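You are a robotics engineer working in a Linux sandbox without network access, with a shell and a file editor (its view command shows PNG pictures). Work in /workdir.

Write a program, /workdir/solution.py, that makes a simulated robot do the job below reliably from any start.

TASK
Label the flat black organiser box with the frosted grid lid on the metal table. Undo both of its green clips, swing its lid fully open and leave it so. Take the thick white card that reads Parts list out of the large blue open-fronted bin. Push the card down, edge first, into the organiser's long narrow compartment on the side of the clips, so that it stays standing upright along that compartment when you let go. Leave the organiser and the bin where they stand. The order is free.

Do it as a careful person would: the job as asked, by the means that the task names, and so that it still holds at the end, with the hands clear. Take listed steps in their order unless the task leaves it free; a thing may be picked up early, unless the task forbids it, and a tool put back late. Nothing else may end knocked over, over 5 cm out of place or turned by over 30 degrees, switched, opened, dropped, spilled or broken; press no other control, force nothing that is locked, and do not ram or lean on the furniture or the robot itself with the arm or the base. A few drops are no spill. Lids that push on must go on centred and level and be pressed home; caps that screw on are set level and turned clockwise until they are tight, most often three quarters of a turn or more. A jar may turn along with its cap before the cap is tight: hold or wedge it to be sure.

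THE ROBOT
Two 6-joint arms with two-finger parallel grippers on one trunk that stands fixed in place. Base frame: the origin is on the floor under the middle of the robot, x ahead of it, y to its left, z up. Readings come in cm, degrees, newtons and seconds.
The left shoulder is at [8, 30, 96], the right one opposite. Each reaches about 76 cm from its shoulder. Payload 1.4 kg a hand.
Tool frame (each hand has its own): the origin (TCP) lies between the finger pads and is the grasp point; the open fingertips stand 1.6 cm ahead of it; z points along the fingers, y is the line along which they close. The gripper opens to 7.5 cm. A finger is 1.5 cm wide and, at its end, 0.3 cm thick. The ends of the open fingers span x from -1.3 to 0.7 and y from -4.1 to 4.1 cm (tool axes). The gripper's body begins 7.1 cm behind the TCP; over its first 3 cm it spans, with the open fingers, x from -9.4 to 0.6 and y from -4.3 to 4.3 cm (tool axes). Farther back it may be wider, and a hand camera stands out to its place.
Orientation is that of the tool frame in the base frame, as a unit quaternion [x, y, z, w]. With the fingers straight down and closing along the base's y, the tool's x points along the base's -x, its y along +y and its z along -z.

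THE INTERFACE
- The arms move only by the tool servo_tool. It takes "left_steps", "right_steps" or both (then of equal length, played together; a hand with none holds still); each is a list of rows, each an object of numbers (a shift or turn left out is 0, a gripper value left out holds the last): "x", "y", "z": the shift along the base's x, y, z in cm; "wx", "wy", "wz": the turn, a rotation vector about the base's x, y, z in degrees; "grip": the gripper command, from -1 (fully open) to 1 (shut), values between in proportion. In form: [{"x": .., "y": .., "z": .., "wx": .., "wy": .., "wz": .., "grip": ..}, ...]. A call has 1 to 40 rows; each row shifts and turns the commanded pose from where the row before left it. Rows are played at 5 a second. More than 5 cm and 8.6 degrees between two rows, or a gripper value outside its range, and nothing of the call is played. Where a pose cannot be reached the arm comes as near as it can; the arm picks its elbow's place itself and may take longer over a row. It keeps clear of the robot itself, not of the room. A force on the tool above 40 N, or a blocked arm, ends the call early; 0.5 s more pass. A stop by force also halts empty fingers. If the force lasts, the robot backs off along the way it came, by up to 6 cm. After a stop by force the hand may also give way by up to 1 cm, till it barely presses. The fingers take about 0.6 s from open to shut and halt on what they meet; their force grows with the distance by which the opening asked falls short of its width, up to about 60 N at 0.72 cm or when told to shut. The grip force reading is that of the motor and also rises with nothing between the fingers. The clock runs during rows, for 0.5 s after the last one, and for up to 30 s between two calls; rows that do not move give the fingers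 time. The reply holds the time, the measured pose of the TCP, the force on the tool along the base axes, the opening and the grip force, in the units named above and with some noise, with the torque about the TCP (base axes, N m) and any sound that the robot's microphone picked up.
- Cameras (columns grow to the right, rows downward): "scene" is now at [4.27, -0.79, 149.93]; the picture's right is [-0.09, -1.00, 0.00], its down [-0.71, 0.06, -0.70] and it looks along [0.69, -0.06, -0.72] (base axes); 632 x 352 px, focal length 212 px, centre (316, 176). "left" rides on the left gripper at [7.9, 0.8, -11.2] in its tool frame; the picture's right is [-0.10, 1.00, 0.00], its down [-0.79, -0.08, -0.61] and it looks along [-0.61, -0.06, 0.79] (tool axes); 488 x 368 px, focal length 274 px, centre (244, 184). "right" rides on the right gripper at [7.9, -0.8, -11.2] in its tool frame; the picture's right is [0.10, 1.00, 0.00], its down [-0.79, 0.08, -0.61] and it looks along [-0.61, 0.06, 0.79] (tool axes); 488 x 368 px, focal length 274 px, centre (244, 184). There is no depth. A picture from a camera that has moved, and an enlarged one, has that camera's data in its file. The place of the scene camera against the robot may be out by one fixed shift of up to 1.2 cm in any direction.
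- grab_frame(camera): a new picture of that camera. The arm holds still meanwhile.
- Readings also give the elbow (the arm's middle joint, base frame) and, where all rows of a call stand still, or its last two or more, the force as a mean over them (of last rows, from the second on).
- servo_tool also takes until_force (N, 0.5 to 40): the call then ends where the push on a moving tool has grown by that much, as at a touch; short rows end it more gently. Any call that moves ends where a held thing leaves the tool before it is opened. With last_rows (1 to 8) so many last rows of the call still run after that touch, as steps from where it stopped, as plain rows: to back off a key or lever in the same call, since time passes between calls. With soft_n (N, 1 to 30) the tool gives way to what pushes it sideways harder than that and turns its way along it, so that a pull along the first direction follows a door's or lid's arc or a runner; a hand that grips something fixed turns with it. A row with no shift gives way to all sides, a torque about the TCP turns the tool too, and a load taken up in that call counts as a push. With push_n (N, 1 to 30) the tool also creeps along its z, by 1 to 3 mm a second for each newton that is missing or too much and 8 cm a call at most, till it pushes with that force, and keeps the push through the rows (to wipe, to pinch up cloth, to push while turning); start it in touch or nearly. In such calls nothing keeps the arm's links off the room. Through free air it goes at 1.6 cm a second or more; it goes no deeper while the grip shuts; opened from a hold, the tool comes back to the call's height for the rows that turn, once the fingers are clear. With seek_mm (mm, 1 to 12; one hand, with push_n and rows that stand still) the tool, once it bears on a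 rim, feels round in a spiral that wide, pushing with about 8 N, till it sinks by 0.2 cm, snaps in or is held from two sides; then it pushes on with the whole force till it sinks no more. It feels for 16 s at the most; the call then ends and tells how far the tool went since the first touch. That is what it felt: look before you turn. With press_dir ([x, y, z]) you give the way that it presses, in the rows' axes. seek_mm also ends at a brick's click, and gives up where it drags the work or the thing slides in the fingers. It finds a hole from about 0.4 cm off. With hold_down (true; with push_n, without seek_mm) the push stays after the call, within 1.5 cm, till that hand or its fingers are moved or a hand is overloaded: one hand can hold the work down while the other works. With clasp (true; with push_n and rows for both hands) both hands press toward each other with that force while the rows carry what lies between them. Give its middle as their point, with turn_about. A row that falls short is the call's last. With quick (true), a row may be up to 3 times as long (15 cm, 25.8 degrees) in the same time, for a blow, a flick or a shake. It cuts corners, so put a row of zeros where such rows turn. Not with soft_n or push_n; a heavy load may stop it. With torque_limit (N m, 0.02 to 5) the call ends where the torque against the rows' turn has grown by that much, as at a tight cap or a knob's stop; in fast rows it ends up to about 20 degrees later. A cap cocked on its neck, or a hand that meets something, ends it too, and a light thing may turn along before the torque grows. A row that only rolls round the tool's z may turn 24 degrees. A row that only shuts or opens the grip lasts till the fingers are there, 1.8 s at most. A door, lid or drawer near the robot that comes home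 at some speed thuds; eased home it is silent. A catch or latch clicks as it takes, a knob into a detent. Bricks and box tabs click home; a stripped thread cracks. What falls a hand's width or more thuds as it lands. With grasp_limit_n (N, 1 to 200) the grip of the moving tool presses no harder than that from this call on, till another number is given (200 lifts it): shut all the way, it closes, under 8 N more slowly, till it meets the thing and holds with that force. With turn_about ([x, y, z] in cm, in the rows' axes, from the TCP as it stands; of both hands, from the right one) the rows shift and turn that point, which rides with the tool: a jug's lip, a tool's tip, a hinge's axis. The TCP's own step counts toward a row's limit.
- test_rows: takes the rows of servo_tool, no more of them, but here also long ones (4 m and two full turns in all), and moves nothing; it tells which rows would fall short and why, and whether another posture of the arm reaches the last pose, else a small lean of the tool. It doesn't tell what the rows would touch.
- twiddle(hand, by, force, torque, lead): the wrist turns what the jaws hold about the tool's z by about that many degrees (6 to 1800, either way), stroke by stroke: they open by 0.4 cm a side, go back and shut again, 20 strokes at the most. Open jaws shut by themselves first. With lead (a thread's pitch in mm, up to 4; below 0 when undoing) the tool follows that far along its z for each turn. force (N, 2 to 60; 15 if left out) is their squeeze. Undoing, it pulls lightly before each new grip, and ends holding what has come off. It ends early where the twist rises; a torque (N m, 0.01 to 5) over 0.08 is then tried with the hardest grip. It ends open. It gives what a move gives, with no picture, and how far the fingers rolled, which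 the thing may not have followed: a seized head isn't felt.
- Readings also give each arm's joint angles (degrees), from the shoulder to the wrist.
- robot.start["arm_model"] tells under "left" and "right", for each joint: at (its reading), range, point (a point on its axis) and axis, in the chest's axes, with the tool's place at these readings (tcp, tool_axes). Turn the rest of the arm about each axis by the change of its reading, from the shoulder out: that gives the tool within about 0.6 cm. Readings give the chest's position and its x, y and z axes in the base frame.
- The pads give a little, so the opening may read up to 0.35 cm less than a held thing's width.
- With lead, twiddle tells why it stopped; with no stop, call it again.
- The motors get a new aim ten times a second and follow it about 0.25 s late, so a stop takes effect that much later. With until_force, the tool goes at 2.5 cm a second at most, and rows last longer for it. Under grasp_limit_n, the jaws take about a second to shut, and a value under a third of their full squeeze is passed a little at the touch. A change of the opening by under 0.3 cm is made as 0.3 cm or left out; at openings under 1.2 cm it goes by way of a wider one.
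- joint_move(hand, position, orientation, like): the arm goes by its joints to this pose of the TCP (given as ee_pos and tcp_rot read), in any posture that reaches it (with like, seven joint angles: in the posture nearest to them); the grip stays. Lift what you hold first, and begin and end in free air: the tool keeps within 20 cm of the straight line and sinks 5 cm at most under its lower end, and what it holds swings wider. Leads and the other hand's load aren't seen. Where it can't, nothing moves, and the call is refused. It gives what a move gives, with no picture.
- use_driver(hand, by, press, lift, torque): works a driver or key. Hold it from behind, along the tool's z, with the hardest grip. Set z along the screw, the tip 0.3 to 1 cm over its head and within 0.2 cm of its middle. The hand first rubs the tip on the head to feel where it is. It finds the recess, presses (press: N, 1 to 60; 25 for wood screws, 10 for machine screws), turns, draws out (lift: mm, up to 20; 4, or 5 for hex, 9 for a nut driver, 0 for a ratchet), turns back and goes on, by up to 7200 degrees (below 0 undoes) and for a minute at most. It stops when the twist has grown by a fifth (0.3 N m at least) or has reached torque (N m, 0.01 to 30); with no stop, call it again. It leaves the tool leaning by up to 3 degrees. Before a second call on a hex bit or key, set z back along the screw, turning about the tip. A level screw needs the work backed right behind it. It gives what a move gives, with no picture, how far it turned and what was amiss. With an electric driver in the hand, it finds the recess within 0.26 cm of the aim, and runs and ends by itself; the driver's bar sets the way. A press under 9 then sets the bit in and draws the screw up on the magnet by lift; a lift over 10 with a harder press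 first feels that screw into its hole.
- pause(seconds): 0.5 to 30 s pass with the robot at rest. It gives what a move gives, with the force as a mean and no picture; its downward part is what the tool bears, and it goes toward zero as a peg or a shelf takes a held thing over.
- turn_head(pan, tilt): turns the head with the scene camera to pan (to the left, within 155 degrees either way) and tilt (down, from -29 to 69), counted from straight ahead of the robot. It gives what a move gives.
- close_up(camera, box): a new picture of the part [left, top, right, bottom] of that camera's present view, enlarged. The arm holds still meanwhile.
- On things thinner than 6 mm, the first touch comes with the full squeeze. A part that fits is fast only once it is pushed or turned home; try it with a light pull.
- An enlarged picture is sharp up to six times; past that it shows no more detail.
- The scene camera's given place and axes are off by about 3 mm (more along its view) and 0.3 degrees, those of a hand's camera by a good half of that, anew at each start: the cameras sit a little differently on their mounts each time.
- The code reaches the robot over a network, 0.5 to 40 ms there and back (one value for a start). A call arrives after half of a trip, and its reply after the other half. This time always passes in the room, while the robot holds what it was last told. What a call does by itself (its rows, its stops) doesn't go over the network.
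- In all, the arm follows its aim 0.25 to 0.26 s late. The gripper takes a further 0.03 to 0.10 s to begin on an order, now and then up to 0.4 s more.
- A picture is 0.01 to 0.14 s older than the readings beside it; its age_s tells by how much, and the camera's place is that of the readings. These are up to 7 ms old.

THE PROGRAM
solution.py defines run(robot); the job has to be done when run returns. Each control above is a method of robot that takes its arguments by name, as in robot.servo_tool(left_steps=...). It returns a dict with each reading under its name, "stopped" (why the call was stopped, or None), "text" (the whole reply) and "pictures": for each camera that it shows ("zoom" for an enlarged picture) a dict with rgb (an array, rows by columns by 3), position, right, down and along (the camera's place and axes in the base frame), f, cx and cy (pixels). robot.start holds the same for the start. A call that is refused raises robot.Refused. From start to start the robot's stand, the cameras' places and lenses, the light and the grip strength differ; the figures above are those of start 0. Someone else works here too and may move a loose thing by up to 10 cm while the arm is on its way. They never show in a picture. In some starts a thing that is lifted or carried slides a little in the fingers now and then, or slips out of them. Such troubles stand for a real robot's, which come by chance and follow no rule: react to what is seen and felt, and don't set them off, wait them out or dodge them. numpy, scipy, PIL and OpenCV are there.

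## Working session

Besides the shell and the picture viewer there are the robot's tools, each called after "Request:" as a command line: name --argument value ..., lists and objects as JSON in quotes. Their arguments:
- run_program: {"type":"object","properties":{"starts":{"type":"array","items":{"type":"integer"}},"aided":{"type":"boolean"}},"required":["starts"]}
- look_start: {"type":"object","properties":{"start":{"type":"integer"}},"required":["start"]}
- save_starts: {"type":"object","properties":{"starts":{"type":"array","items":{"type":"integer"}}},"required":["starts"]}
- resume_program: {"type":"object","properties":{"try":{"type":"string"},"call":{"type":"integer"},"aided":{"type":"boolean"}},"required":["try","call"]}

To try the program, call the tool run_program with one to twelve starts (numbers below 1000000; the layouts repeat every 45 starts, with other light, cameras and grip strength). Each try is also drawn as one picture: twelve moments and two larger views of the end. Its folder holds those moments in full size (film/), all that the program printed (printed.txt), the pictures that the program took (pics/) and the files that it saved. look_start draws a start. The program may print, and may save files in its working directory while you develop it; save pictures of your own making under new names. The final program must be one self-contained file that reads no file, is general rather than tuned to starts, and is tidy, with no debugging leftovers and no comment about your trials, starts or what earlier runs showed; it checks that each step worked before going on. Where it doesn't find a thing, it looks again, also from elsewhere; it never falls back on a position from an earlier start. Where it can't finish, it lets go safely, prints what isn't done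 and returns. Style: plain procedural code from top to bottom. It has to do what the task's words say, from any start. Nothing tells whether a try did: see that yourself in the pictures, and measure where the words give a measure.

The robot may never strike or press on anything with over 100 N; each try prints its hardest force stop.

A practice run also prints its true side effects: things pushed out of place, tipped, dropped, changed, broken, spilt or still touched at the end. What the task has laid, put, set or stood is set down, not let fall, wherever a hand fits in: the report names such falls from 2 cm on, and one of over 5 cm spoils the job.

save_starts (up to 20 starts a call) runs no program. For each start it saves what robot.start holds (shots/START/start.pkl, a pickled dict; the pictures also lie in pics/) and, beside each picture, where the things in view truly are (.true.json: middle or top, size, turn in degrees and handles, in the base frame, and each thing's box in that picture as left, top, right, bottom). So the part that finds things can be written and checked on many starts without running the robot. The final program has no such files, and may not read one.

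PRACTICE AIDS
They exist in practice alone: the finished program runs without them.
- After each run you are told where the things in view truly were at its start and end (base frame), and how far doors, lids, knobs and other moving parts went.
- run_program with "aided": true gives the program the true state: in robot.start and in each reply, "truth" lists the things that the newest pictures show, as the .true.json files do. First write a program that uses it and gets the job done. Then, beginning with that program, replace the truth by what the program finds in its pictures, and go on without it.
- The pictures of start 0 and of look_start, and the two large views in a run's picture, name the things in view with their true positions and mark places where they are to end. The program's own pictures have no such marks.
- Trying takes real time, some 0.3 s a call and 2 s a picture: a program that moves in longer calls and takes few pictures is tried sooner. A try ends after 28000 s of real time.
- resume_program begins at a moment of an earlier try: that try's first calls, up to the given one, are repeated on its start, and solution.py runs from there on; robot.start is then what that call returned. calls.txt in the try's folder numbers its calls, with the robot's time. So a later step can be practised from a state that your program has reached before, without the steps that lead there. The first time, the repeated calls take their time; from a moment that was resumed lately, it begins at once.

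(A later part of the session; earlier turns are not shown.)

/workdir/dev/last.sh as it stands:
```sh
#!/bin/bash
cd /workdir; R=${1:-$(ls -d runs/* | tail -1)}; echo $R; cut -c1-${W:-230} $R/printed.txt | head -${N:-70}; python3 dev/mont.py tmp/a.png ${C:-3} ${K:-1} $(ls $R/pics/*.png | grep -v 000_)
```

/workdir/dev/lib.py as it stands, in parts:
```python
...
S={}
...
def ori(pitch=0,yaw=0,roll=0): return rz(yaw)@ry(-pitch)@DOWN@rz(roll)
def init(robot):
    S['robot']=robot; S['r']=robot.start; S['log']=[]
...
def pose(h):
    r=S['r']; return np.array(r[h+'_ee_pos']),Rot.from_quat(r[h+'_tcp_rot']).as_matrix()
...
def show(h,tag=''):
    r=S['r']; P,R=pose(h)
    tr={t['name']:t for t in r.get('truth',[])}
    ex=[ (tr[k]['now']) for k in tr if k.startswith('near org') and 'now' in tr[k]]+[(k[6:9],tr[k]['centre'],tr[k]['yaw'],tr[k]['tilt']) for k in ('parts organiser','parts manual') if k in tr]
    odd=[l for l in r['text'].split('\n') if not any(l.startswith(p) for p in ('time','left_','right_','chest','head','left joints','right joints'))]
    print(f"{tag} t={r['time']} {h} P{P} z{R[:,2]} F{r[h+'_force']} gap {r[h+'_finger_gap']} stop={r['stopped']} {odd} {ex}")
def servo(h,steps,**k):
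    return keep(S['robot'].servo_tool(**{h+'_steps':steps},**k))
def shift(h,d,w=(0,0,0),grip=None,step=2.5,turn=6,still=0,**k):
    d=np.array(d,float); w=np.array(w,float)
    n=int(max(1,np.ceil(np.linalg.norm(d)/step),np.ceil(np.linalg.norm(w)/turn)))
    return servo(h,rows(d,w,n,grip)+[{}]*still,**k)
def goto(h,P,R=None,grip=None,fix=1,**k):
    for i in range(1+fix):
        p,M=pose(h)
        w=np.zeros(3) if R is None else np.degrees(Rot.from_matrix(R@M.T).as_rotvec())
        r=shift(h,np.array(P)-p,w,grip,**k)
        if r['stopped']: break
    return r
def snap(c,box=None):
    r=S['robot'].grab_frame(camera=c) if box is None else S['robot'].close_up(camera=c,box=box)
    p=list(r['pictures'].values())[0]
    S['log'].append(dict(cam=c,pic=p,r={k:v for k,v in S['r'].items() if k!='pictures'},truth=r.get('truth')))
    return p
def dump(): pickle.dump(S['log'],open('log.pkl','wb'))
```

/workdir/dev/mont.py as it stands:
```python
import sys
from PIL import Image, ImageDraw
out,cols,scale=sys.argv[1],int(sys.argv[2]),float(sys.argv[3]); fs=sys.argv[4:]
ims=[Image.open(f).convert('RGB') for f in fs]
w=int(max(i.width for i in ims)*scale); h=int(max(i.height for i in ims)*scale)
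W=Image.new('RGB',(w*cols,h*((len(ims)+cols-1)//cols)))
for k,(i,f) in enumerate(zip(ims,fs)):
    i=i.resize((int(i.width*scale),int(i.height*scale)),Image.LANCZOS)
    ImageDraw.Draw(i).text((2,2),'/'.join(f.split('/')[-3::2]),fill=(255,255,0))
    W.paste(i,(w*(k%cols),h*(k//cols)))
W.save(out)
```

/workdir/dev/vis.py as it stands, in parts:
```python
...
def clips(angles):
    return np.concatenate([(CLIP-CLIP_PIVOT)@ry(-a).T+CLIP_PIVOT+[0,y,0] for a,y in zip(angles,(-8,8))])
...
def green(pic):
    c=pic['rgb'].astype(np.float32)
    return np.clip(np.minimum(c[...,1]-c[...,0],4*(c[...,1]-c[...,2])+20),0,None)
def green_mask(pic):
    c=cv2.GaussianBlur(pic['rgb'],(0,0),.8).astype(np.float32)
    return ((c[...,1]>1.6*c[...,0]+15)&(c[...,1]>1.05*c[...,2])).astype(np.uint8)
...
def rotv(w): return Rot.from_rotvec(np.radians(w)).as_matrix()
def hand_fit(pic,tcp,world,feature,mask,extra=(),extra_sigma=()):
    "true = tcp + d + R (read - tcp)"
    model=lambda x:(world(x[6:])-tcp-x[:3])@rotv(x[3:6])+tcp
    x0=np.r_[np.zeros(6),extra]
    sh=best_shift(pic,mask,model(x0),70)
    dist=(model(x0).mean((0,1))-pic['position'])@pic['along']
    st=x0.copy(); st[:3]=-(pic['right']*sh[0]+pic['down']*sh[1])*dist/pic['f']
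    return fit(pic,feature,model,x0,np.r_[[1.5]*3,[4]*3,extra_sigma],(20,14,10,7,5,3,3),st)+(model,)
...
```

Request:
run_program --starts '[0]' --aided true

```text
start 0: the program ran to its end; ended at 21 s after 31 calls; force stops 0; side effects: none; picture: runs/010_start0/film.png
truly, at the start (base frame, cm): near organiser front clip middle [40.7, -13.0, 89.3], turned to 0.0 degrees (shut 0.0, open 75.0); near organiser rear clip middle [40.7, 3.0, 89.3], turned to 0.0 degrees (shut 0.0, open 75.0); near organiser lid middle [48.6, -5.0, 90.4], turned to -0.0 degrees (shut 0.0, open 105.0); parts manual middle [51.0, 18.9, 93.6], turned -90.0 degrees; stacking bin middle [51.0, 27.0, 91.2], turned -90.0 degrees; parts organiser middle [49.0, -5.0, 87.5], turned 0.0 degrees; front pull cord middle [68.7, -12.5, 86.1]; lid pull block middle [73.5, -11.2, 86.8], turned -90.0 degrees; waffle iron lid middle [79.5, -29.6, 92.5], turned to -0.0 degrees (shut 0.0, open 100.0); waffle iron middle [79.9, -29.6, 87.7], turned -90.0 degrees; rear pull cord middle [75.5, -11.0, 86.2]; browning dial middle [80.5, -29.6, 95.4], turned to 0.0 degrees (shut 0.0, open 240.0); paper towel middle [82.8, -29.0, 85.0], its own corners [[65.8, -18.0, 85.0], [65.8, -40.0, 85.0], [99.8, -40.0, 85.0], [99.8, -18.0, 85.0]], 100% lying open; round flask middle [71.8, 44.5, 91.8], turned -90.0 degrees; control cabinet door middle [38.0, 42.1, 47.0], turned to 0.0 degrees (shut 0.0, open 115.0)
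truly, at the end (base frame, cm): near organiser front clip middle [42.2, -12.3, 89.3], turned to 0.0 degrees (shut 0.0, open 75.0); near organiser rear clip middle [42.4, 3.7, 89.3], turned to 0.0 degrees (shut 0.0, open 75.0); near organiser lid middle [50.2, -4.4, 90.4], turned to -0.0 degrees (shut 0.0, open 105.0); parts manual middle [51.0, 18.9, 93.6], turned -90.0 degrees; near organiser compartment top [46.9, -4.3, 85.4], turned -1.0 degrees; parts organiser middle [50.6, -4.4, 87.5], turned -1.0 degrees; stacking bin middle [51.0, 27.0, 91.2], turned -90.0 degrees; front pull cord middle [68.7, -12.5, 86.1]; lid pull block middle [73.5, -11.2, 86.8], turned -90.0 degrees; rear pull cord middle [75.5, -11.0, 86.2]; round flask middle [71.8, 44.5, 91.8], turned -90.0 degrees; control cabinet door middle [38.0, 42.1, 47.0], turned to 0.0 degrees (shut 0.0, open 115.0)
truly, parts that move: near organiser front clip turns from 0 (shut) to 75 (open) degrees: 0 at the start, 0 to 3.8 on the way, 0 at the end; near organiser rear clip turns from 0 (shut) to 75 (open) degrees: 0 at the start, 0 to 0 on the way, 0 at the end; near organiser lid turns from 0 (shut) to 105 (open) degrees: -0 at the start, -0 to -0 on the way, -0 at the end; waffle iron lid turns from 0 (shut) to 100 (open) degrees: -0 at the start, -0 to -0 on the way, -0 at the end; browning dial turns from 0 (shut) to 240 (open) degrees: 0 at the start, 0 to 0 on the way, 0 at the end; control cabinet door turns from 0 (shut) to 115 (open) degrees: 0 at the start, 0 to 0 on the way, 0 at the end
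-0.03 -0.7 ] F[3.9, 2.6, 2.3] gap 3.98 stop=None [] [1.5, 0.0, -0.0, ('org', [49.0, -5.0, 87.5], 0.0, 0), ('man', [51.0, 18.9, 93.6], -90.0, 0)]
pull t=13.0 right P[ 39.34 -12.78  91.77] z[ 0.72 -0.03 -0.69] F[4.8, 1.8, 2.8] gap 3.98 stop=None [] [2.4, 0.0, -0.0, ('org', [49.0, -5.0, 87.5], 0.0, 0), ('man', [51.0, 18.9, 93.6], -90.0, 0)]
pull t=13.7 right P[ 39.22 -12.79  91.74] z[ 0.73 -0.03 -0.68] F[5.1, 2.1, 3.4] gap 3.98 stop=None [] [3.2, 0.0, -0.0, ('org', [49.0, -5.0, 87.5], 0.0, 0), ('man', [51.0, 18.9, 93.6], -90.0, 0)]
pull t=14.4 right P[ 39.18 -12.74  91.68] z[ 0.74 -0.04 -0.67] F[3.9, 0.6, 5.8] gap 3.98 stop=None [] [3.6, 0.0, -0.0, ('org', [49.0, -5.0, 87.5], 0.0, 0), ('man', [51.0, 18.9, 93.6], -90.0, 0)]
pull t=15.2 right P[ 39.19 -12.72  91.64] z[ 0.75 -0.04 -0.66] F[3.1, 0.6, 7.3] gap 3.98 stop=None [] [3.3, 0.0, -0.0, ('org', [49.0, -5.0, 87.5], 0.0, 0), ('man', [51.0, 18.9, 93.6], -90.0, 0)]
pull t=15.9 right P[ 39.14 -12.71  91.58] z[ 0.76 -0.04 -0.65] F[2.6, 0.3, 8.3] gap 3.98 stop=None [] [3.8, 0.0, -0.0, ('org', [49.0, -5.0, 87.5], 0.0, 0), ('man', [51.0, 18.9, 93.6], -90.0, 0)]
pull t=16.6 right P[ 39.3  -12.69  91.54] z[ 0.77 -0.04 -0.64] F[-0.3, 0.0, 10.2] gap 3.98 stop=None [] [1.3, 0.0, -0.0, ('org', [49.0, -5.0, 87.5], 0.0, 0), ('man', [51.0, 18.9, 93.6], -90.0, 0)]
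pull t=17.3 right P[ 39.35 -12.68  91.49] z[ 0.77 -0.04 -0.63] F[-2.5, -1.2, 13.0] gap 3.98 stop=None [] [1.3, 0.0, -0.0, ('org', [49.0, -5.0, 87.5], 0.0, 0), ('man', [51.0, 18.9, 93.6], -90.0, 0)]
pull t=18.0 right P[ 39.5  -12.66  91.43] z[ 0.78 -0.03 -0.62] F[-3.8, -2.4, 13.7] gap 3.98 stop=None [] [1.4, 0.0, -0.0, ('org', [49.2, -5.0, 87.5], -1.0, 0), ('man', [51.0, 18.9, 93.6], -90.0, 0)]
pull t=18.8 right P[ 40.03 -12.34  91.33] z[ 0.79 -0.03 -0.61] F[-4.3, -1.7, 13.7] gap 4.0 stop=None [] [1.6, 0.0, -0.0, ('org', [49.8, -4.7, 87.5], -1.0, 0), ('man', [51.0, 18.9, 93.6], -90.0, 0)]
pull t=19.5 right P[ 40.65 -12.19  91.28] z[ 0.81 -0.03 -0.59] F[-5.1, -0.9, 15.0] gap 3.98 stop=None [] [1.8, 0.0, -0.0, ('org', [50.4, -4.4, 87.5], -1.0, 0), ('man', [51.0, 18.9, 93.6], -90.0, 0)]
 t=20.4 right P[ 37.64 -13.05  86.6 ] z[ 0.71 -0.04 -0.71] F[-1.7, -1.9, 0.2] gap 7.49 stop=None [] [0.0, 0.0, -0.0, ('org', [50.6, -4.4, 87.5], -1.0, 0), ('man', [51.0, 18.9, 93.6], -90.0, 0)]
 t=21.3 right P[ 35.21 -13.36  89.73] z[ 0.69 -0.04 -0.73] F[-0.4, -0.2, -2.7] gap 7.49 stop=None [] [0.0, 0.0, -0.0, ('org', [50.6, -4.4, 87.5], -1.0, 0), ('man', [51.0, 18.9, 93.6], -90.0, 0)]
```

```bash
cd /workdir; N=14 dev/last.sh
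```

```text
runs/010_start0
 t=4.3 right P[ 36.51 -12.92  94.05] z[ 0.58  0.   -0.82] F[-2.2, -4.1, -1.3] gap 7.51 stop=None [] [0.0, 0.0, -0.0, ('org', [49.0, -5.0, 87.5], 0.0, 0), ('man', [51.0, 18.9, 93.6], -90.0, 0)]
[-0.05 -0.11 -0.02  0.6  -0.65  2.54] 0.926829268292683 205
 t=6.1 right P[ 38.55 -12.79  93.01] z[ 0.7  -0.04 -0.71] F[2.0, 1.7, 2.0] gap 5.6 stop=None [] [0.0, 0.0, -0.0, ('org', [49.0, -5.0, 87.5], 0.0, 0), ('man', [51.0, 18.9, 93.6], -90.0, 0)]
[-0.17 -0.02 -0.03 -0.53 -1.26  0.64] 0.7771739130434783 184
target [ 39.79 -12.98  92.01]
 t=8.2 right P[ 39.64 -13.09  91.78] z[ 0.69 -0.04 -0.72] F[-4.6, -1.7, 2.6] gap 5.6 stop=None [] [0.0, 0.0, -0.0, ('org', [49.0, -5.0, 87.5], 0.0, 0), ('man', [51.0, 18.9, 93.6], -90.0, 0)]
grip t=10.1 right P[ 39.77 -13.01  91.87] z[ 0.69 -0.04 -0.72] F[-3.1, -1.4, -0.8] gap 3.98 stop=None [] [0.1, 0.0, -0.0, ('org', [49.0, -5.0, 87.5], 0.0, 0), ('man', [51.0, 18.9, 93.6], -90.0, 0)]
pull t=10.8 right P[ 39.67 -12.88  91.89] z[ 0.69 -0.03 -0.72] F[5.1, 3.8, 3.7] gap 3.98 stop=None [] [0.1, 0.0, -0.0, ('org', [49.0, -5.0, 87.5], 0.0, 0), ('man', [51.0, 18.9, 93.6], -90.0, 0)]
pull t=11.6 right P[ 39.6  -12.83  91.85] z[ 0.7  -0.03 -0.71] F[4.7, 1.9, 2.3] gap 3.98 stop=None [] [0.7, 0.0, -0.0, ('org', [49.0, -5.0, 87.5], 0.0, 0), ('man', [51.0, 18.9, 93.6], -90.0, 0)]
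pull t=12.3 right P[ 39.52 -12.81  91.82] z[ 0.71 -0.03 -0.7 ] F[3.9, 2.6, 2.3] gap 3.98 stop=None [] [1.5, 0.0, -0.0, ('org', [49.0, -5.0, 87.5], 0.0, 0), ('man', [51.0, 18.9, 93.6], -90.0, 0)]
pull t=13.0 right P[ 39.34 -12.78  91.77] z[ 0.72 -0.03 -0.69] F[4.8, 1.8, 2.8] gap 3.98 stop=None [] [2.4, 0.0, -0.0, ('org', [49.0, -5.0, 87.5], 0.0, 0), ('man', [51.0, 18.9, 93.6], -90.0, 0)]
pull t=13.7 right P[ 39.22 -12.79  91.74] z[ 0.73 -0.03 -0.68] F[5.1, 2.1, 3.4] gap 3.98 stop=None [] [3.2, 0.0, -0.0, ('org', [49.0, -5.0, 87.5], 0.0, 0), ('man', [51.0, 18.9, 93.6], -90.0, 0)]
pull t=14.4 right P[ 39.18 -12.74  91.68] z[ 0.74 -0.04 -0.67] F[3.9, 0.6, 5.8] gap 3.98 stop=None [] [3.6, 0.0, -0.0, ('org', [49.0, -5.0, 87.5], 0.0, 0), ('man', [51.0, 18.9, 93.6], -90.0, 0)]
pull t=15.2 right P[ 39.19 -12.72  91.64] z[ 0.75 -0.04 -0.66] F[3.1, 0.6, 7.3] gap 3.98 stop=None [] [3.3, 0.0, -0.0, ('org', [49.0, -5.0, 87.5], 0.0, 0), ('man', [51.0, 18.9, 93.6], -90.0, 0)]
```

View /workdir/tmp/a.png

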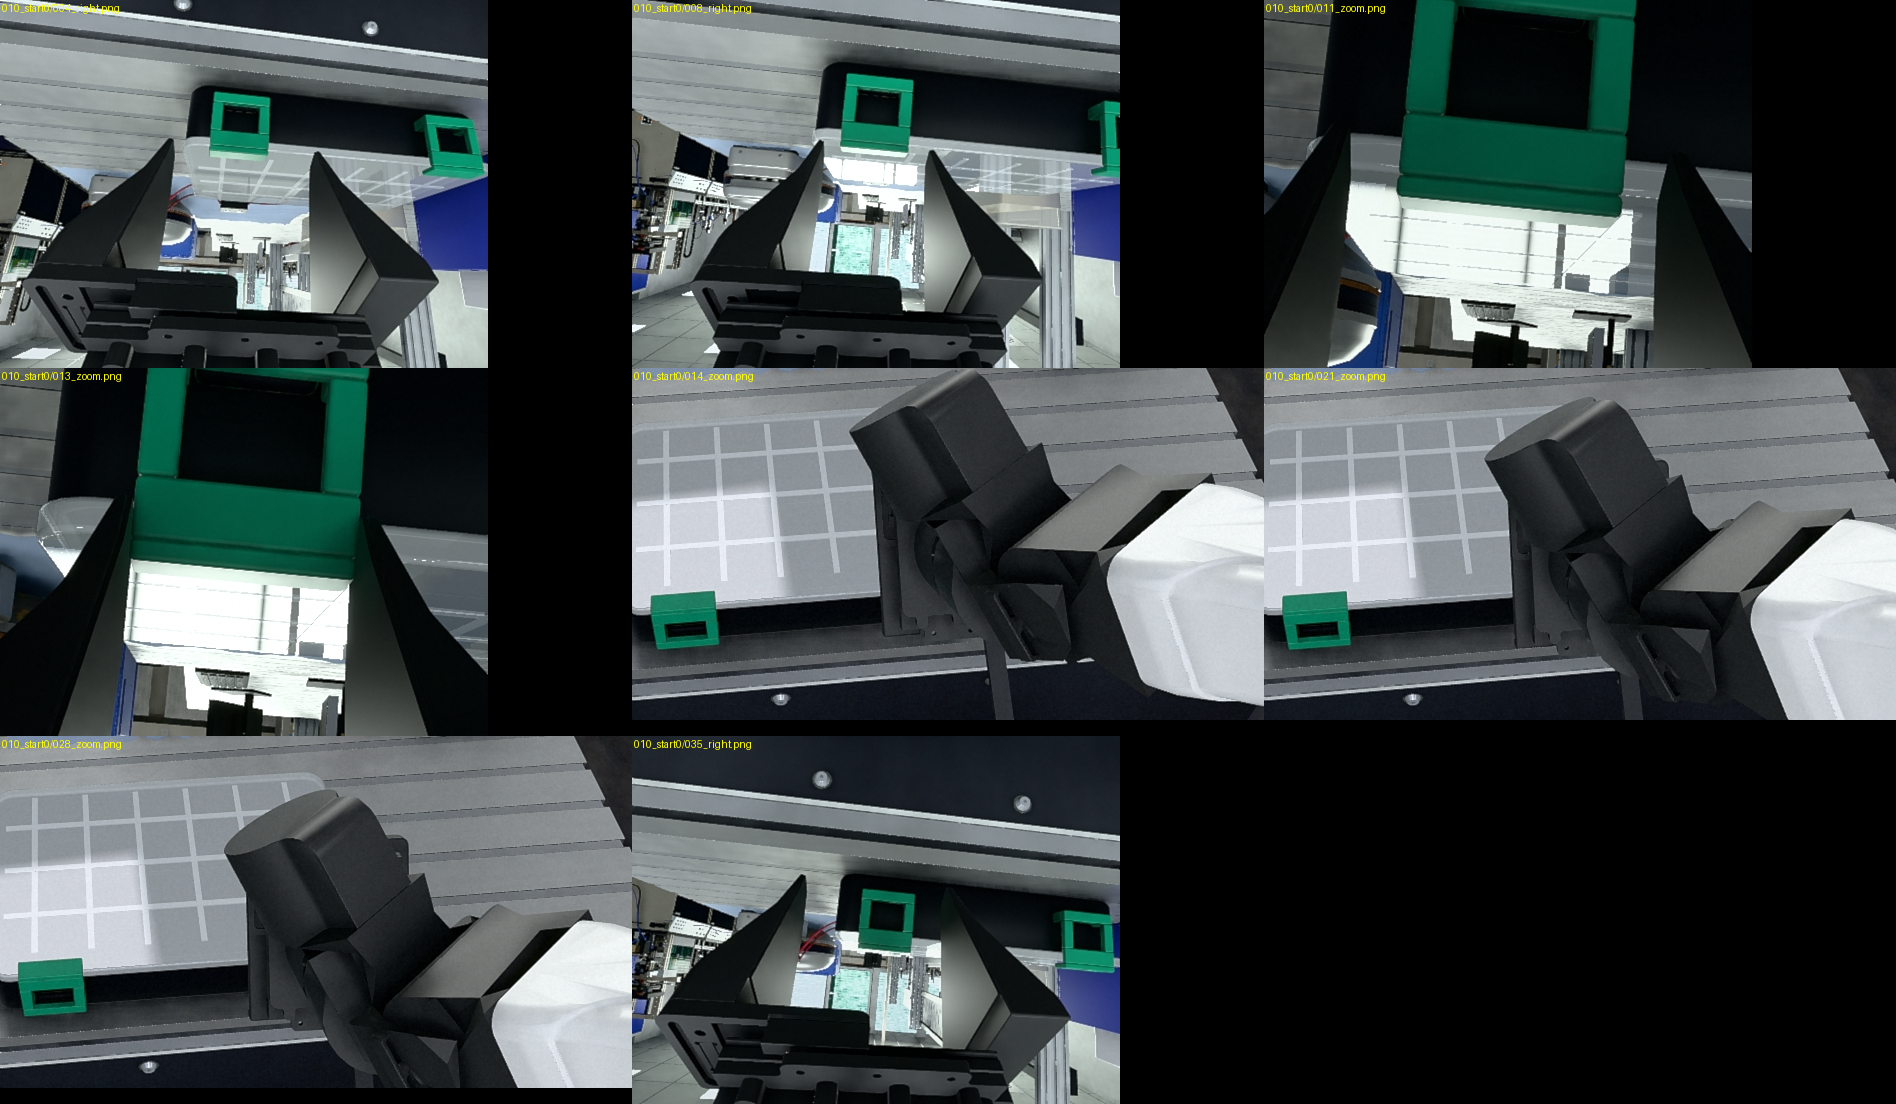

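```bash
cd /workdir; head -16 runs/010_start0/calls.txt; cat > dev/e3.py <<'EOF'
def run(robot):
    init(robot); h='right'; O=np.array([49,-5,85.])
    for i in range(14):
        shift(h,[-.3,0,0.03]); show(h,'pull')
    snap(h)
    dump()
EOF
cat dev/lib.py dev/vis.py dev/e3.py > solution.py
```

```text
1 1.4 s servo_tool
2 3.5 s servo_tool
3 4.3 s servo_tool
4 4.3 s grab_frame
5 5.3 s servo_tool
6 6.1 s servo_tool
7 6.1 s grab_frame
8 7.5 s servo_tool
9 8.2 s servo_tool
10 8.2 s close_up
11 10.1 s servo_tool
12 10.1 s close_up
13 10.1 s close_up
14 10.8 s servo_tool
15 11.6 s servo_tool
16 12.3 s servo_tool
```

Request:
resume_program --try "010_start0" --call 13 --aided true

```text
start 0: the program ran to its end; ended at 20 s after 15 calls; force stops 0; side effects: organiser clip is still touched; picture: runs/011_start0/film.png
truly, at the start (base frame, cm): near organiser front clip middle [40.7, -13.0, 89.3], turned to 0.0 degrees (shut 0.0, open 75.0); near organiser rear clip middle [40.7, 3.0, 89.3], turned to 0.0 degrees (shut 0.0, open 75.0); near organiser lid middle [48.6, -5.0, 90.4], turned to -0.0 degrees (shut 0.0, open 105.0); parts manual middle [51.0, 18.9, 93.6], turned -90.0 degrees; stacking bin middle [51.0, 27.0, 91.2], turned -90.0 degrees; parts organiser middle [49.0, -5.0, 87.5], turned 0.0 degrees; front pull cord middle [68.7, -12.5, 86.1]; lid pull block middle [73.5, -11.2, 86.8], turned -90.0 degrees; waffle iron lid middle [79.5, -29.6, 92.5], turned to -0.0 degrees (shut 0.0, open 100.0); waffle iron middle [79.9, -29.6, 87.7], turned -90.0 degrees; rear pull cord middle [75.5, -11.0, 86.2]; browning dial middle [80.5, -29.6, 95.4], turned to 0.0 degrees (shut 0.0, open 240.0); paper towel middle [82.8, -29.0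, 85.0], its own corners [[65.8, -18.0, 85.0], [65.8, -40.0, 85.0], [99.8, -40.0, 85.0], [99.8, -18.0, 85.0]], 100% lying open; round flask middle [71.8, 44.5, 91.8], turned -90.0 degrees; control cabinet door middle [38.0, 42.1, 47.0], turned to 0.0 degrees (shut 0.0, open 115.0)
truly, at the end (base frame, cm): near organiser front clip middle [37.2, -13.3, 89.3], turned to 0.1 degrees (shut 0.0, open 75.0); near organiser rear clip middle [37.6, 2.7, 89.3], turned to 0.0 degrees (shut 0.0, open 75.0); near organiser lid middle [45.4, -5.5, 90.4], turned to -0.0 degrees (shut 0.0, open 105.0); parts manual middle [51.0, 18.9, 93.6], turned -90.0 degrees; near organiser compartment top [42.1, -5.4, 85.4], turned -1.0 degrees; parts organiser middle [45.8, -5.5, 87.5], turned -1.0 degrees; stacking bin middle [51.0, 27.0, 91.2], turned -90.0 degrees; front pull cord middle [68.7, -12.5, 86.1]; lid pull block middle [73.5, -11.2, 86.8], turned -90.0 degrees; rear pull cord middle [75.5, -11.0, 86.2]; round flask middle [71.8, 44.5, 91.8], turned -90.0 degrees; control cabinet door middle [38.0, 42.1, 47.0], turned to 0.0 degrees (shut 0.0, open 115.0)
truly, parts that move: near organiser front clip turns from 0 (shut) to 75 (open) degrees: 0 at the start, 0 to 0.4 on the way, 0.1 at the end; near organiser rear clip turns from 0 (shut) to 75 (open) degrees: 0 at the start, 0 to 0 on the way, 0 at the end; near organiser lid turns from 0 (shut) to 105 (open) degrees: -0 at the start, -0 to -0 on the way, -0 at the end; waffle iron lid turns from 0 (shut) to 100 (open) degrees: -0 at the start, -0 to -0 on the way, -0 at the end; browning dial turns from 0 (shut) to 240 (open) degrees: 0 at the start, 0 to 0 on the way, 0 at the end; control cabinet door turns from 0 (shut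) to 115 (open) degrees: 0 at the start, 0 to 0 on the way, 0 at the end
4 -0.72] F[3.9, 2.6, 1.4] gap 3.98 stop=None [] [0.1, 0.0, -0.0, ('org', [49.0, -5.0, 87.5], 0.0, 0), ('man', [51.0, 18.9, 93.6], -90.0, 0)]
pull t=12.3 right P[ 39.6  -12.85  91.91] z[ 0.69 -0.04 -0.72] F[4.7, 2.5, 0.1] gap 3.98 stop=None [] [0.1, 0.0, -0.0, ('org', [49.0, -5.0, 87.5], 0.0, 0), ('man', [51.0, 18.9, 93.6], -90.0, 0)]
pull t=13.0 right P[ 39.25 -12.92  91.87] z[ 0.7  -0.04 -0.72] F[4.2, 0.7, 0.0] gap 3.98 stop=None [] [0.3, 0.0, -0.0, ('org', [48.7, -5.1, 87.5], 0.0, 0), ('man', [51.0, 18.9, 93.6], -90.0, 0)]
pull t=13.7 right P[ 38.95 -12.96  91.91] z[ 0.69 -0.04 -0.72] F[4.7, 1.7, -0.1] gap 3.98 stop=None [] [0.3, 0.0, -0.0, ('org', [48.4, -5.2, 87.5], -1.0, 0), ('man', [51.0, 18.9, 93.6], -90.0, 0)]
pull t=14.4 right P[ 38.61 -13.02  91.91] z[ 0.7  -0.04 -0.72] F[5.0, 1.7, -1.2] gap 3.98 stop=None [] [0.3, 0.0, -0.0, ('org', [48.1, -5.3, 87.5], -1.0, 0), ('man', [51.0, 18.9, 93.6], -90.0, 0)]
pull t=15.1 right P[ 38.43 -13.    91.91] z[ 0.7  -0.04 -0.72] F[7.5, 4.5, -2.0] gap 3.98 stop=None [] [0.4, 0.0, -0.0, ('org', [47.9, -5.3, 87.5], -1.0, 0), ('man', [51.0, 18.9, 93.6], -90.0, 0)]
pull t=15.8 right P[ 37.88 -13.04  91.92] z[ 0.69 -0.04 -0.72] F[4.8, 1.3, -1.1] gap 3.98 stop=None [] [0.1, 0.0, -0.0, ('org', [47.4, -5.3, 87.5], -1.0, 0), ('man', [51.0, 18.9, 93.6], -90.0, 0)]
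pull t=16.6 right P[ 37.69 -13.05  91.93] z[ 0.69 -0.04 -0.72] F[4.2, 0.6, -1.2] gap 3.98 stop=None [] [0.1, 0.0, -0.0, ('org', [47.2, -5.4, 87.5], -1.0, 0), ('man', [51.0, 18.9, 93.6], -90.0, 0)]
pull t=17.3 right P[ 37.4  -13.09  91.94] z[ 0.69 -0.04 -0.72] F[5.5, 1.2, -1.1] gap 3.98 stop=None [] [0.1, 0.0, -0.0, ('org', [46.9, -5.4, 87.5], -1.0, 0), ('man', [51.0, 18.9, 93.6], -90.0, 0)]
pull t=18.0 right P[ 37.01 -13.15  91.94] z[ 0.69 -0.04 -0.72] F[5.5, 1.8, -0.5] gap 3.98 stop=None [] [0.1, 0.0, -0.0, ('org', [46.5, -5.4, 87.5], -1.0, 0), ('man', [51.0, 18.9, 93.6], -90.0, 0)]
pull t=18.7 right P[ 36.69 -13.18  91.93] z[ 0.69 -0.04 -0.72] F[4.2, 1.9, 0.3] gap 3.98 stop=None [] [0.2, 0.0, -0.0, ('org', [46.2, -5.5, 87.5], -1.0, 0), ('man', [51.0, 18.9, 93.6], -90.0, 0)]
pull t=19.4 right P[ 36.51 -13.14  91.93] z[ 0.69 -0.04 -0.72] F[4.5, 1.3, -0.6] gap 3.98 stop=None [] [0.2, 0.0, -0.0, ('org', [46.1, -5.5, 87.5], -1.0, 0), ('man', [51.0, 18.9, 93.6], -90.0, 0)]
pull t=20.1 right P[ 36.22 -13.14  91.92] z[ 0.69 -0.05 -0.72] F[4.3, 2.3, -1.4] gap 3.98 stop=None [] [0.1, 0.0, -0.0, ('org', [45.8, -5.5, 87.5], -1.0, 0), ('man', [51.0, 18.9, 93.6], -90.0, 0)]
```

```bash
cd /workdir; cat > dev/e2.py <<'EOF'
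def run(robot):
    init(robot); h='right'; O=np.array([49,-5,85.])
    goto(h,[35,-25,97],ori(20),fix=0); 
    goto('left',[30,15,101],ori(30,-20),fix=0,grip=1); 
    goto('left',O+[-3,3.5,12],ori(35,-35),fix=0); show('left')
    goto('left',O+[-3,3.5,8.5],ori(35,-35),fix=1); show('left')
    snap('left'); snap('scene',[200,130,400,245])
    r=servo('left',[{}]*10,push_n=15,press_dir=[0,0,-1],hold_down=True); print(r['text']); show('left','hold')
    goto(h,[36.5,-13,94],ori(35)); show(h)
    pic=snap(h); x,q,n,model=hand_fit(pic,pose(h)[0],lambda e:clips((0,0))+O,green(pic),green_mask(pic)); print(x,q,n)
    R=rotv(x[3:6]).T@ori(45); z=ori(45)[:,2]
    T=O+[-8.25,-8,5.85]-1.6*z
    goto(h,T-1.5*z-x[:3],R,grip=-.5,fix=1); show(h)
    goto(h,T-x[:3],R,fix=1,step=.5); show(h)
    servo(h,[{'grip':1}],grasp_limit_n=20); show(h,'grip')
    snap('scene',[200,130,400,245]); show('left')
    for i in range(14):
        shift(h,[-.3,0,0.0]); show(h,'pull')
    snap(h); show('left')
    dump()
EOF
cat dev/lib.py dev/vis.py dev/e2.py > solution.py
```

```text
(no output)
```

Request:
run_program --starts '[0]' --aided true

```text
start 0: the program ran to its end; ended at 28 s after 32 calls; force stops 0; side effects: organiser lid is still touched; organiser clip is still touched; picture: runs/012_start0/film.png
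truly, at the start (base frame, cm): near organiser front clip middle [40.7, -13.0, 89.3], turned to 0.0 degrees (shut 0.0, open 75.0); near organiser rear clip middle [40.7, 3.0, 89.3], turned to 0.0 degrees (shut 0.0, open 75.0); near organiser lid middle [48.6, -5.0, 90.4], turned to -0.0 degrees (shut 0.0, open 105.0); parts manual middle [51.0, 18.9, 93.6], turned -90.0 degrees; stacking bin middle [51.0, 27.0, 91.2], turned -90.0 degrees; parts organiser middle [49.0, -5.0, 87.5], turned 0.0 degrees; front pull cord middle [68.7, -12.5, 86.1]; lid pull block middle [73.5, -11.2, 86.8], turned -90.0 degrees; waffle iron lid middle [79.5, -29.6, 92.5], turned to -0.0 degrees (shut 0.0, open 100.0); waffle iron middle [79.9, -29.6, 87.7], turned -90.0 degrees; rear pull cord middle [75.5, -11.0, 86.2]; browning dial middle [80.5, -29.6, 95.4], turned to 0.0 degrees (shut 0.0, open 240.0); paper towel middle [82.8, -29.0, 85.0], its own corners [[65.8, -18.0, 85.0], [65.8, -40.0, 85.0], [99.8, -40.0, 85.0], [99.8, -18.0, 85.0]], 100% lying open; round flask middle [71.8, 44.5, 91.8], turned -90.0 degrees; control cabinet door middle [38.0, 42.1, 47.0], turned to 0.0 degrees (shut 0.0, open 115.0)
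truly, at the end (base frame, cm): near organiser front clip middle [39.9, -14.1, 88.9], turned to 20.8 degrees (shut 0.0, open 75.0); near organiser rear clip middle [41.8, 1.8, 89.3], turned to 0.0 degrees (shut 0.0, open 75.0); near organiser lid middle [49.1, -6.8, 90.4], turned to -0.0 degrees (shut 0.0, open 105.0); parts manual middle [51.0, 18.9, 93.6], turned -90.0 degrees; near organiser compartment top [45.8, -6.6, 85.4], turned -4.0 degrees; parts organiser middle [49.5, -6.9, 87.5], turned -4.0 degrees; front pull cord middle [68.7, -12.5, 86.1]; lid pull block middle [73.5, -11.2, 86.8], turned -90.0 degrees; stacking bin middle [51.0, 27.0, 91.2], turned -90.0 degrees; rear pull cord middle [75.5, -11.0, 86.2]; batter tub middle [80.8, 13.7, 89.5], turned -90.0 degrees; paper towel middle [85.4, -6.9, 85.1], its own corners [[66.0, 6.6, 85.2], [66.0, -20.4, 85.1], [104.9, -20.3, 85.0], [104.6, 6.6, 85.4]], 100% lying open; waffle iron lid middle [79.5, -29.6, 92.5], turned to -0.0 degrees (shut 0.0, open 100.0); waffle iron middle [79.9, -29.6, 87.7], turned -90.0 degrees; browning dial middle [80.5, -29.6, 95.4], turned to 0.0 degrees (shut 0.0, open 240.0); paper towel middle [82.8, -29.0, 85.0], its own corners [[65.8, -18.0, 85.0], [65.8, -40.0, 85.0], [99.8, -40.0, 85.0], [99.8, -18.0, 85.0]], 100% lying open
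truly, parts that move: near organiser front clip turns from 0 (shut) to 75 (open) degrees: 0 at the start, 0 to 20.8 on the way, 20.8 at the end; near organiser rear clip turns from 0 (shut) to 75 (open) degrees: 0 at the start, 0 to 0 on the way, 0 at the end; near organiser lid turns from 0 (shut) to 105 (open) degrees: -0 at the start, -0 to -0 on the way, -0 at the end; waffle iron lid turns from 0 (shut) to 100 (open) degrees: -0 at the start, -0 to -0 on the way, -0 at the end; browning dial turns from 0 (shut) to 240 (open) degrees: 0 at the start, 0 to 0 on the way, 0 at the end; control cabinet door turns from 0 (shut) to 115 (open) degrees: 0 at the start, 0 to 0 on the way, 0 at the end
1 -0.04 -0.71] F[7.6, 1.8, 0.5] gap 3.98 stop=None [] [0.6, 0.0, -0.0, ('org', [50.2, -5.9, 87.5], 0.0, 0), ('man', [51.0, 18.9, 93.6], -90.0, 0)]
pull t=21.0 right P[ 40.93 -13.75  92.27] z[ 0.71 -0.05 -0.7 ] F[10.1, 2.9, 0.5] gap 3.98 stop=None [] [1.3, 0.0, -0.0, ('org', [50.2, -6.0, 87.5], 0.0, 0), ('man', [51.0, 18.9, 93.6], -90.0, 0)]
pull t=21.7 right P[ 40.75 -13.8   92.25] z[ 0.71 -0.05 -0.7 ] F[9.6, 3.0, 1.2] gap 3.98 stop=None [] [1.8, 0.0, -0.0, ('org', [50.2, -6.1, 87.5], -1.0, 0), ('man', [51.0, 18.9, 93.6], -90.0, 0)]
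pull t=22.4 right P[ 40.59 -13.84  92.23] z[ 0.71 -0.05 -0.7 ] F[9.6, 1.4, 0.5] gap 3.98 stop=None [] [2.5, 0.0, -0.0, ('org', [50.1, -6.2, 87.5], -1.0, 0), ('man', [51.0, 18.9, 93.6], -90.0, 0)]
pull t=23.1 right P[ 40.29 -13.92  92.24] z[ 0.72 -0.05 -0.7 ] F[7.9, 2.4, 0.2] gap 3.98 stop=None [] [3.7, 0.0, -0.0, ('org', [50.0, -6.4, 87.5], -2.0, 0), ('man', [51.0, 18.9, 93.6], -90.0, 0)]
pull t=23.9 right P[ 40.12 -13.92  92.19] z[ 0.72 -0.05 -0.69] F[9.1, 1.6, 0.1] gap 3.98 stop=None [] [4.7, 0.0, -0.0, ('org', [49.9, -6.4, 87.5], -2.0, 0), ('man', [51.0, 18.9, 93.6], -90.0, 0)]
pull t=24.6 right P[ 39.89 -13.92  92.16] z[ 0.72 -0.06 -0.69] F[7.4, 1.0, 0.2] gap 3.98 stop=None [] [6.5, 0.0, -0.0, ('org', [49.9, -6.5, 87.5], -3.0, 0), ('man', [51.0, 18.9, 93.6], -90.0, 0)]
pull t=25.3 right P[ 39.55 -13.89  92.08] z[ 0.72 -0.06 -0.69] F[8.8, 2.5, 0.7] gap 3.98 stop=None [] [10.0, 0.0, -0.0, ('org', [49.8, -6.5, 87.5], -3.0, 0), ('man', [51.0, 18.9, 93.6], -90.0, 0)]
pull t=26.0 right P[ 39.38 -13.87  92.04] z[ 0.72 -0.06 -0.69] F[9.0, 1.0, -0.3] gap 3.98 stop=None [] [12.0, 0.0, -0.0, ('org', [49.8, -6.6, 87.5], -3.0, 0), ('man', [51.0, 18.9, 93.6], -90.0, 0)]
pull t=26.7 right P[ 38.94 -13.86  91.89] z[ 0.72 -0.06 -0.7 ] F[8.7, 0.6, 0.6] gap 3.98 stop=None [] [18.3, 0.0, -0.0, ('org', [49.8, -6.6, 87.5], -3.0, 0), ('man', [51.0, 18.9, 93.6], -90.0, 0)]
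pull t=27.4 right P[ 38.74 -13.86  91.89] z[ 0.72 -0.06 -0.7 ] F[11.6, 2.6, -2.0] gap 3.98 stop=None [] [19.1, 0.0, -0.0, ('org', [49.7, -6.7, 87.5], -4.0, 0), ('man', [51.0, 18.9, 93.6], -90.0, 0)]
pull t=28.1 right P[ 38.35 -13.9   91.79] z[ 0.71 -0.06 -0.7 ] F[9.0, 0.6, 0.5] gap 3.98 stop=None [] [20.8, 0.0, -0.0, ('org', [49.5, -6.9, 87.5], -4.0, 0), ('man', [51.0, 18.9, 93.6], -90.0, 0)]
 t=28.1 left P[47.29 -3.33 91.48] z[ 0.53 -0.41 -0.75] F[-3.1, 1.0, 9.9] gap 0.0 stop=None [] [20.8, 0.0, -0.0, ('org', [49.5, -6.9, 87.5], -4.0, 0), ('man', [51.0, 18.9, 93.6], -90.0, 0)]
```

```bash
cd /workdir; N=42 dev/last.sh
```

```text
runs/012_start0
 t=6.2 left P[45.54 -1.25 97.27] z[ 0.48 -0.33 -0.81] F[-7.4, 6.6, -3.0] gap 0.0 stop=None [] [0.0, 0.0, -0.0, ('org', [49.0, -5.0, 87.5], 0.0, 0), ('man', [51.0, 18.9, 93.6], -90.0, 0)]
 t=7.8 left P[46.19 -1.59 93.53] z[ 0.47 -0.33 -0.82] F[3.9, -3.7, 3.0] gap 0.0 stop=None [] [0.0, 0.0, -0.0, ('org', [49.0, -5.0, 87.5], 0.0, 0), ('man', [51.0, 18.9, 93.6], -90.0, 0)]
time: 10.3
left_ee_pos: [47.05, -2.34, 91.58]
left_tcp_rot: [0.284, 0.898, -0.102, 0.319]
left_force: [-0.4, 1.0, 8.7]
left_mean force: [0.38, -0.57, 7.25]
left_still pressing with: 15
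left_ft_torque: [0.0, -0.09, 0.01]
left_finger_gap: 0.0
left_finger_force: 46.3
left_joint angles: [38.7, 31.7, 0.0, 84.4, 24.8, 92.1, 2.7]
left_elbow: [18.39, 20.1, 118.48]
right_ee_pos: [35.17, -24.75, 96.72]
right_tcp_rot: [-0.003, 0.985, 0.002, 0.172]
right_force: [2.2, 0.3, 0.8]
right_mean force: [2.27, -0.48, 0.71]
right_ft_torque: [0.07, -0.03, 0.03]
right_finger_gap: 7.51
right_finger_force: 0.1
right_joint angles: [10.6, -3.2, 0.0, 110.4, 53.3, 93.3, 9.7]
right_elbow: [6.5, -29.91, 122.4]
left joints allow a turn about the tool's z of: [120.0, -110.0]
chest position: [-0.02, 0.01, 95.99]
chest axes: [[1.0, 0.0, 0.0002], [0.0, 1.0, -0.0001], [-0.0002, 0.0001, 1.0]]
head pan, tilt: [-5.1, 45.8]
hold t=10.3 left P[47.05 -2.34 91.58] z[ 0.52 -0.36 -0.78] F[-0.4, 1.0, 8.7] gap 0.0 stop=None [] [0.0, 0.0, -0.0, ('org', [49.7, -5.5, 87.5], 0.0, 0), ('man', [51.0, 18.9, 93.6], -90.0, 0)]
 t=12.7 right P[ 36.53 -12.94  93.87] z[ 0.57 -0.   -0.82] F[0.1, -1.0, 0.6] gap 7.51 stop=None [] [0.0, 0.0, -0.0, ('org', [50.2, -6.0, 87.5], 0.0, 0), ('man', [51.0, 18.9, 93.6], -90.0, 0)]
[-1.29  0.79 -0.15  0.64 -0.66  2.56] 0.9261083743842364 203
 t=14.4 right P[ 39.95 -13.88  92.89] z[ 0.7  -0.04 -0.71] F[0.6, 1.0, 1.2] gap 5.6 stop=None [] [0.0, 0.0, -0.0, ('org', [50.2, -6.0, 87.5], 0.0, 0), ('man', [51.0, 18.9, 93.6], -90.0, 0)]
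 t=16.2 right P[ 41.17 -13.73  92.3 ] z[ 0.7  -0.04 -0.71] F[-4.6, -3.3, -0.6] gap 5.6 stop=None [] [0.0, 0.0, -0.0, ('org', [50.2, -6.0, 87.5], 0.0, 0), ('man', [51.0, 18.9, 93.6], -90.0, 0)]
grip t=18.1 right P[ 41.18 -13.9   92.26] z[ 0.7  -0.05 -0.72] F[-0.7, 0.0, 0.6] gap 3.98 stop=None [] [0.0, 0.0, -0.0, ('org', [50.2, -5.9, 87.5], 0.0, 0), ('man', [51.0, 18.9, 93.6], -90.0, 0)]
 t=18.1 left P[47.62 -2.77 91.48] z[ 0.54 -0.39 -0.75] F[-2.3, 1.4, 11.4] gap 0.0 stop=None [] [0.0, 0.0, -0.0, ('org', [50.2, -5.9, 87.5], 0.0, 0), ('man', [51.0, 18.9, 93.6], -90.0, 0)]
pull t=18.9 right P[ 41.11 -13.77  92.27] z[ 0.7  -0.05 -0.71] F[3.2, 1.6, 0.9] gap 3.98 stop=None [] [0.0, 0.0, -0.0, ('org', [50.2, -5.9, 87.5], 0.0, 0), ('man', [51.0, 18.9, 93.6], -90.0, 0)]
pull t=19.6 right P[ 41.08 -13.76  92.28] z[ 0.7  -0.04 -0.71] F[5.3, 2.2, 0.3] gap 3.98 stop=None [] [0.3, 0.0, -0.0, ('org', [50.2, -5.9, 87.5], 0.0, 0), ('man', [51.0, 18.9, 93.6], -90.0, 0)]
pull t=20.3 right P[ 41.04 -13.78  92.28] z[ 0.71 -0.04 -0.71] F[7.6, 1.8, 0.5] gap 3.98 stop=None [] [0.6, 0.0, -0.0, ('org', [50.2, -5.9, 87.5], 0.0, 0), ('man', [51.0, 18.9, 93.6], -90.0, 0)]
pull t=21.0 right P[ 40.93 -13.75  92.27] z[ 0.71 -0.05 -0.7 ] F[10.1, 2.9, 0.5] gap 3.98 stop=None [] [1.3, 0.0, -0.0, ('org', [50.2, -6.0, 87.5], 0.0, 0), ('man', [51.0, 18.9, 93.6], -90.0, 0)]
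pull t=21.7 right P[ 40.75 -13.8   92.25] z[ 0.71 -0.05 -0.7 ] F[9.6, 3.0, 1.2] gap 3.98 stop=None [] [1.8, 0.0, -0.0, ('org', [50.2, -6.1, 87.5], -1.0, 0), ('man', [51.0, 18.9, 93.6], -90.0, 0)]
pull t=22.4 right P[ 40.59 -13.84  92.23] z[ 0.71 -0.05 -0.7 ] F[9.6, 1.4, 0.5] gap 3.98 stop=None [] [2.5, 0.0, -0.0, ('org', [50.1, -6.2, 87.5], -1.0, 0), ('man', [51.0, 18.9, 93.6], -90.0, 0)]
pull t=23.1 right P[ 40.29 -13.92  92.24] z[ 0.72 -0.05 -0.7 ] F[7.9, 2.4, 0.2] gap 3.98 stop=None [] [3.7, 0.0, -0.0, ('org', [50.0, -6.4, 87.5], -2.0, 0), ('man', [51.0, 18.9, 93.6], -90.0, 0)]
pull t=23.9 right P[ 40.12 -13.92  92.19] z[ 0.72 -0.05 -0.69] F[9.1, 1.6, 0.1] gap 3.98 stop=None [] [4.7, 0.0, -0.0, ('org', [49.9, -6.4, 87.5], -2.0, 0), ('man', [51.0, 18.9, 93.6], -90.0, 0)]
pull t=24.6 right P[ 39.89 -13.92  92.16] z[ 0.72 -0.06 -0.69] F[7.4, 1.0, 0.2] gap 3.98 stop=None [] [6.5, 0.0, -0.0, ('org', [49.9, -6.5, 87.5], -3.0, 0), ('man', [51.0, 18.9, 93.6], -90.0, 0)]
```

View /workdir/tmp/a.png

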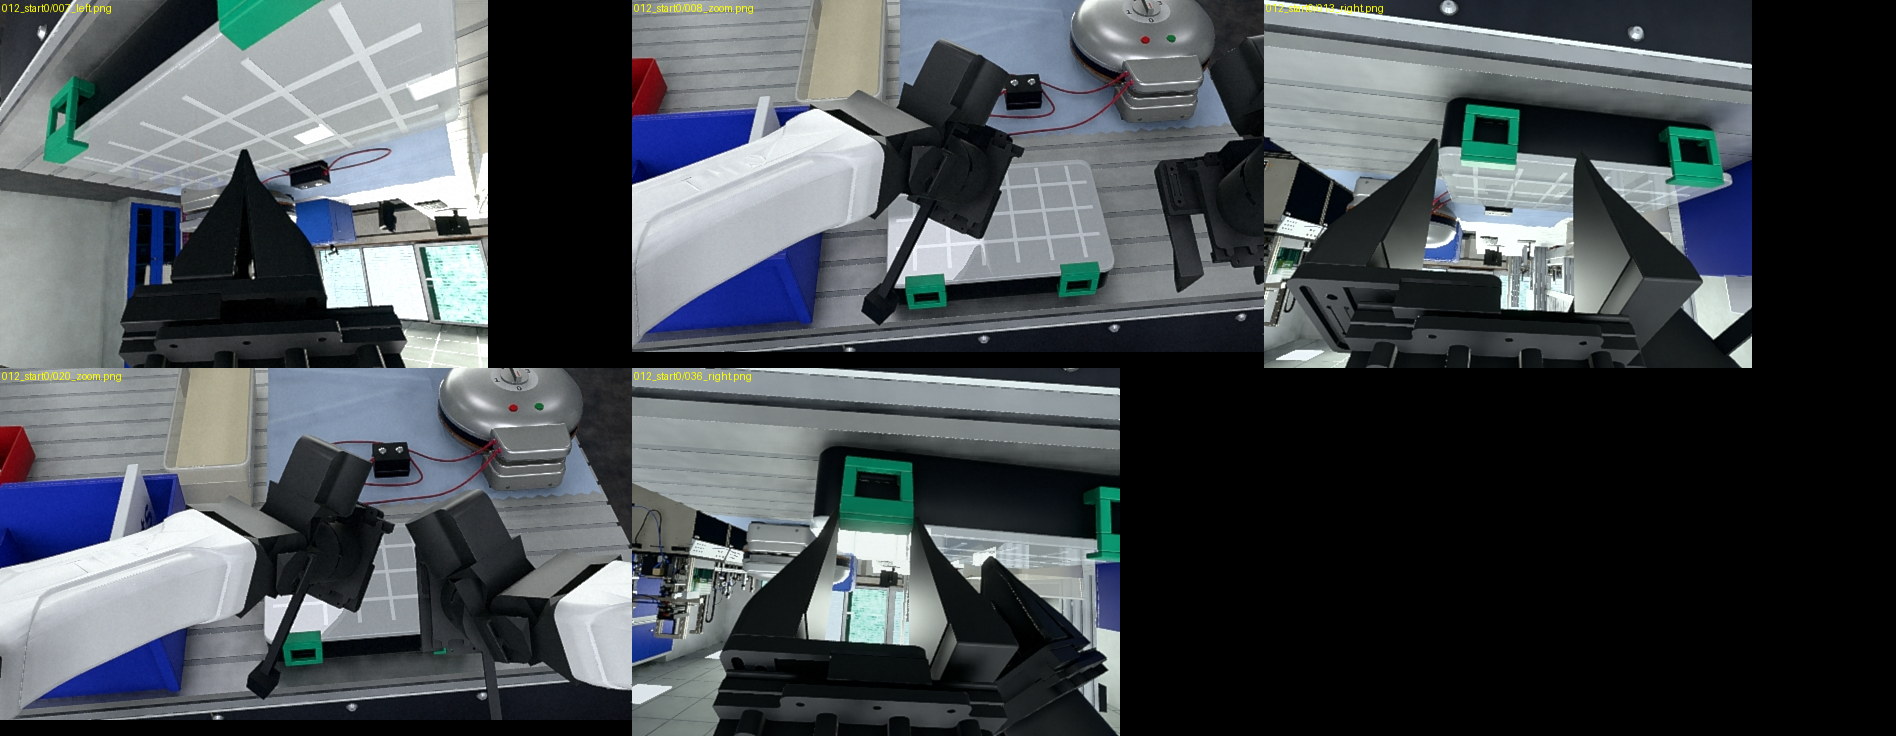

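```bash
cd /workdir; cat > dev/e4.py <<'EOF'
def run(robot):
    init(robot); h='right'; O=np.array([49,-5,85.])
    cP,cR=pose(h); data=[]
    def mv(d,w=(0,0,0),grip=None):
        nonlocal cP,cR
        shift(h,d,w,grip,still=4); cP=cP+np.array(d); cR=rotv(np.array(w,float))@cR
        r=S['r']; data.append((cP,cR,r[h+'_joint angles'],r[h+'_mean force'],r[h+'_ft_torque'],pose(h))); show(h)
    mv([0,0,8],[0,-10,0],1); mv([6,20,0]); mv([0,0,-3]); 
    for d in ([0,0,-1],[0,0,-1],[0,0,-.7],[1,0,0],[-1,0,0],[-1,0,0],[1,0,0],[0,1.5,0],[0,-1.5,0],[0,-1.5,0],[0,1.5,0]): mv(d)
    for w in ([4,0,0],[-8,0,0],[4,0,0],[0,4,0],[0,-8,0],[0,4,0],[0,0,6],[0,0,-12],[0,0,6]): mv([0,0,0],w)
    mv([0,0,5]); mv([-5,-5,0]); mv([5,0,0]); mv([0,5,0])
    pickle.dump(data,open('data.pkl','wb'))
EOF
cat dev/lib.py dev/vis.py dev/e4.py > solution.py
```

```text
(no output)
```

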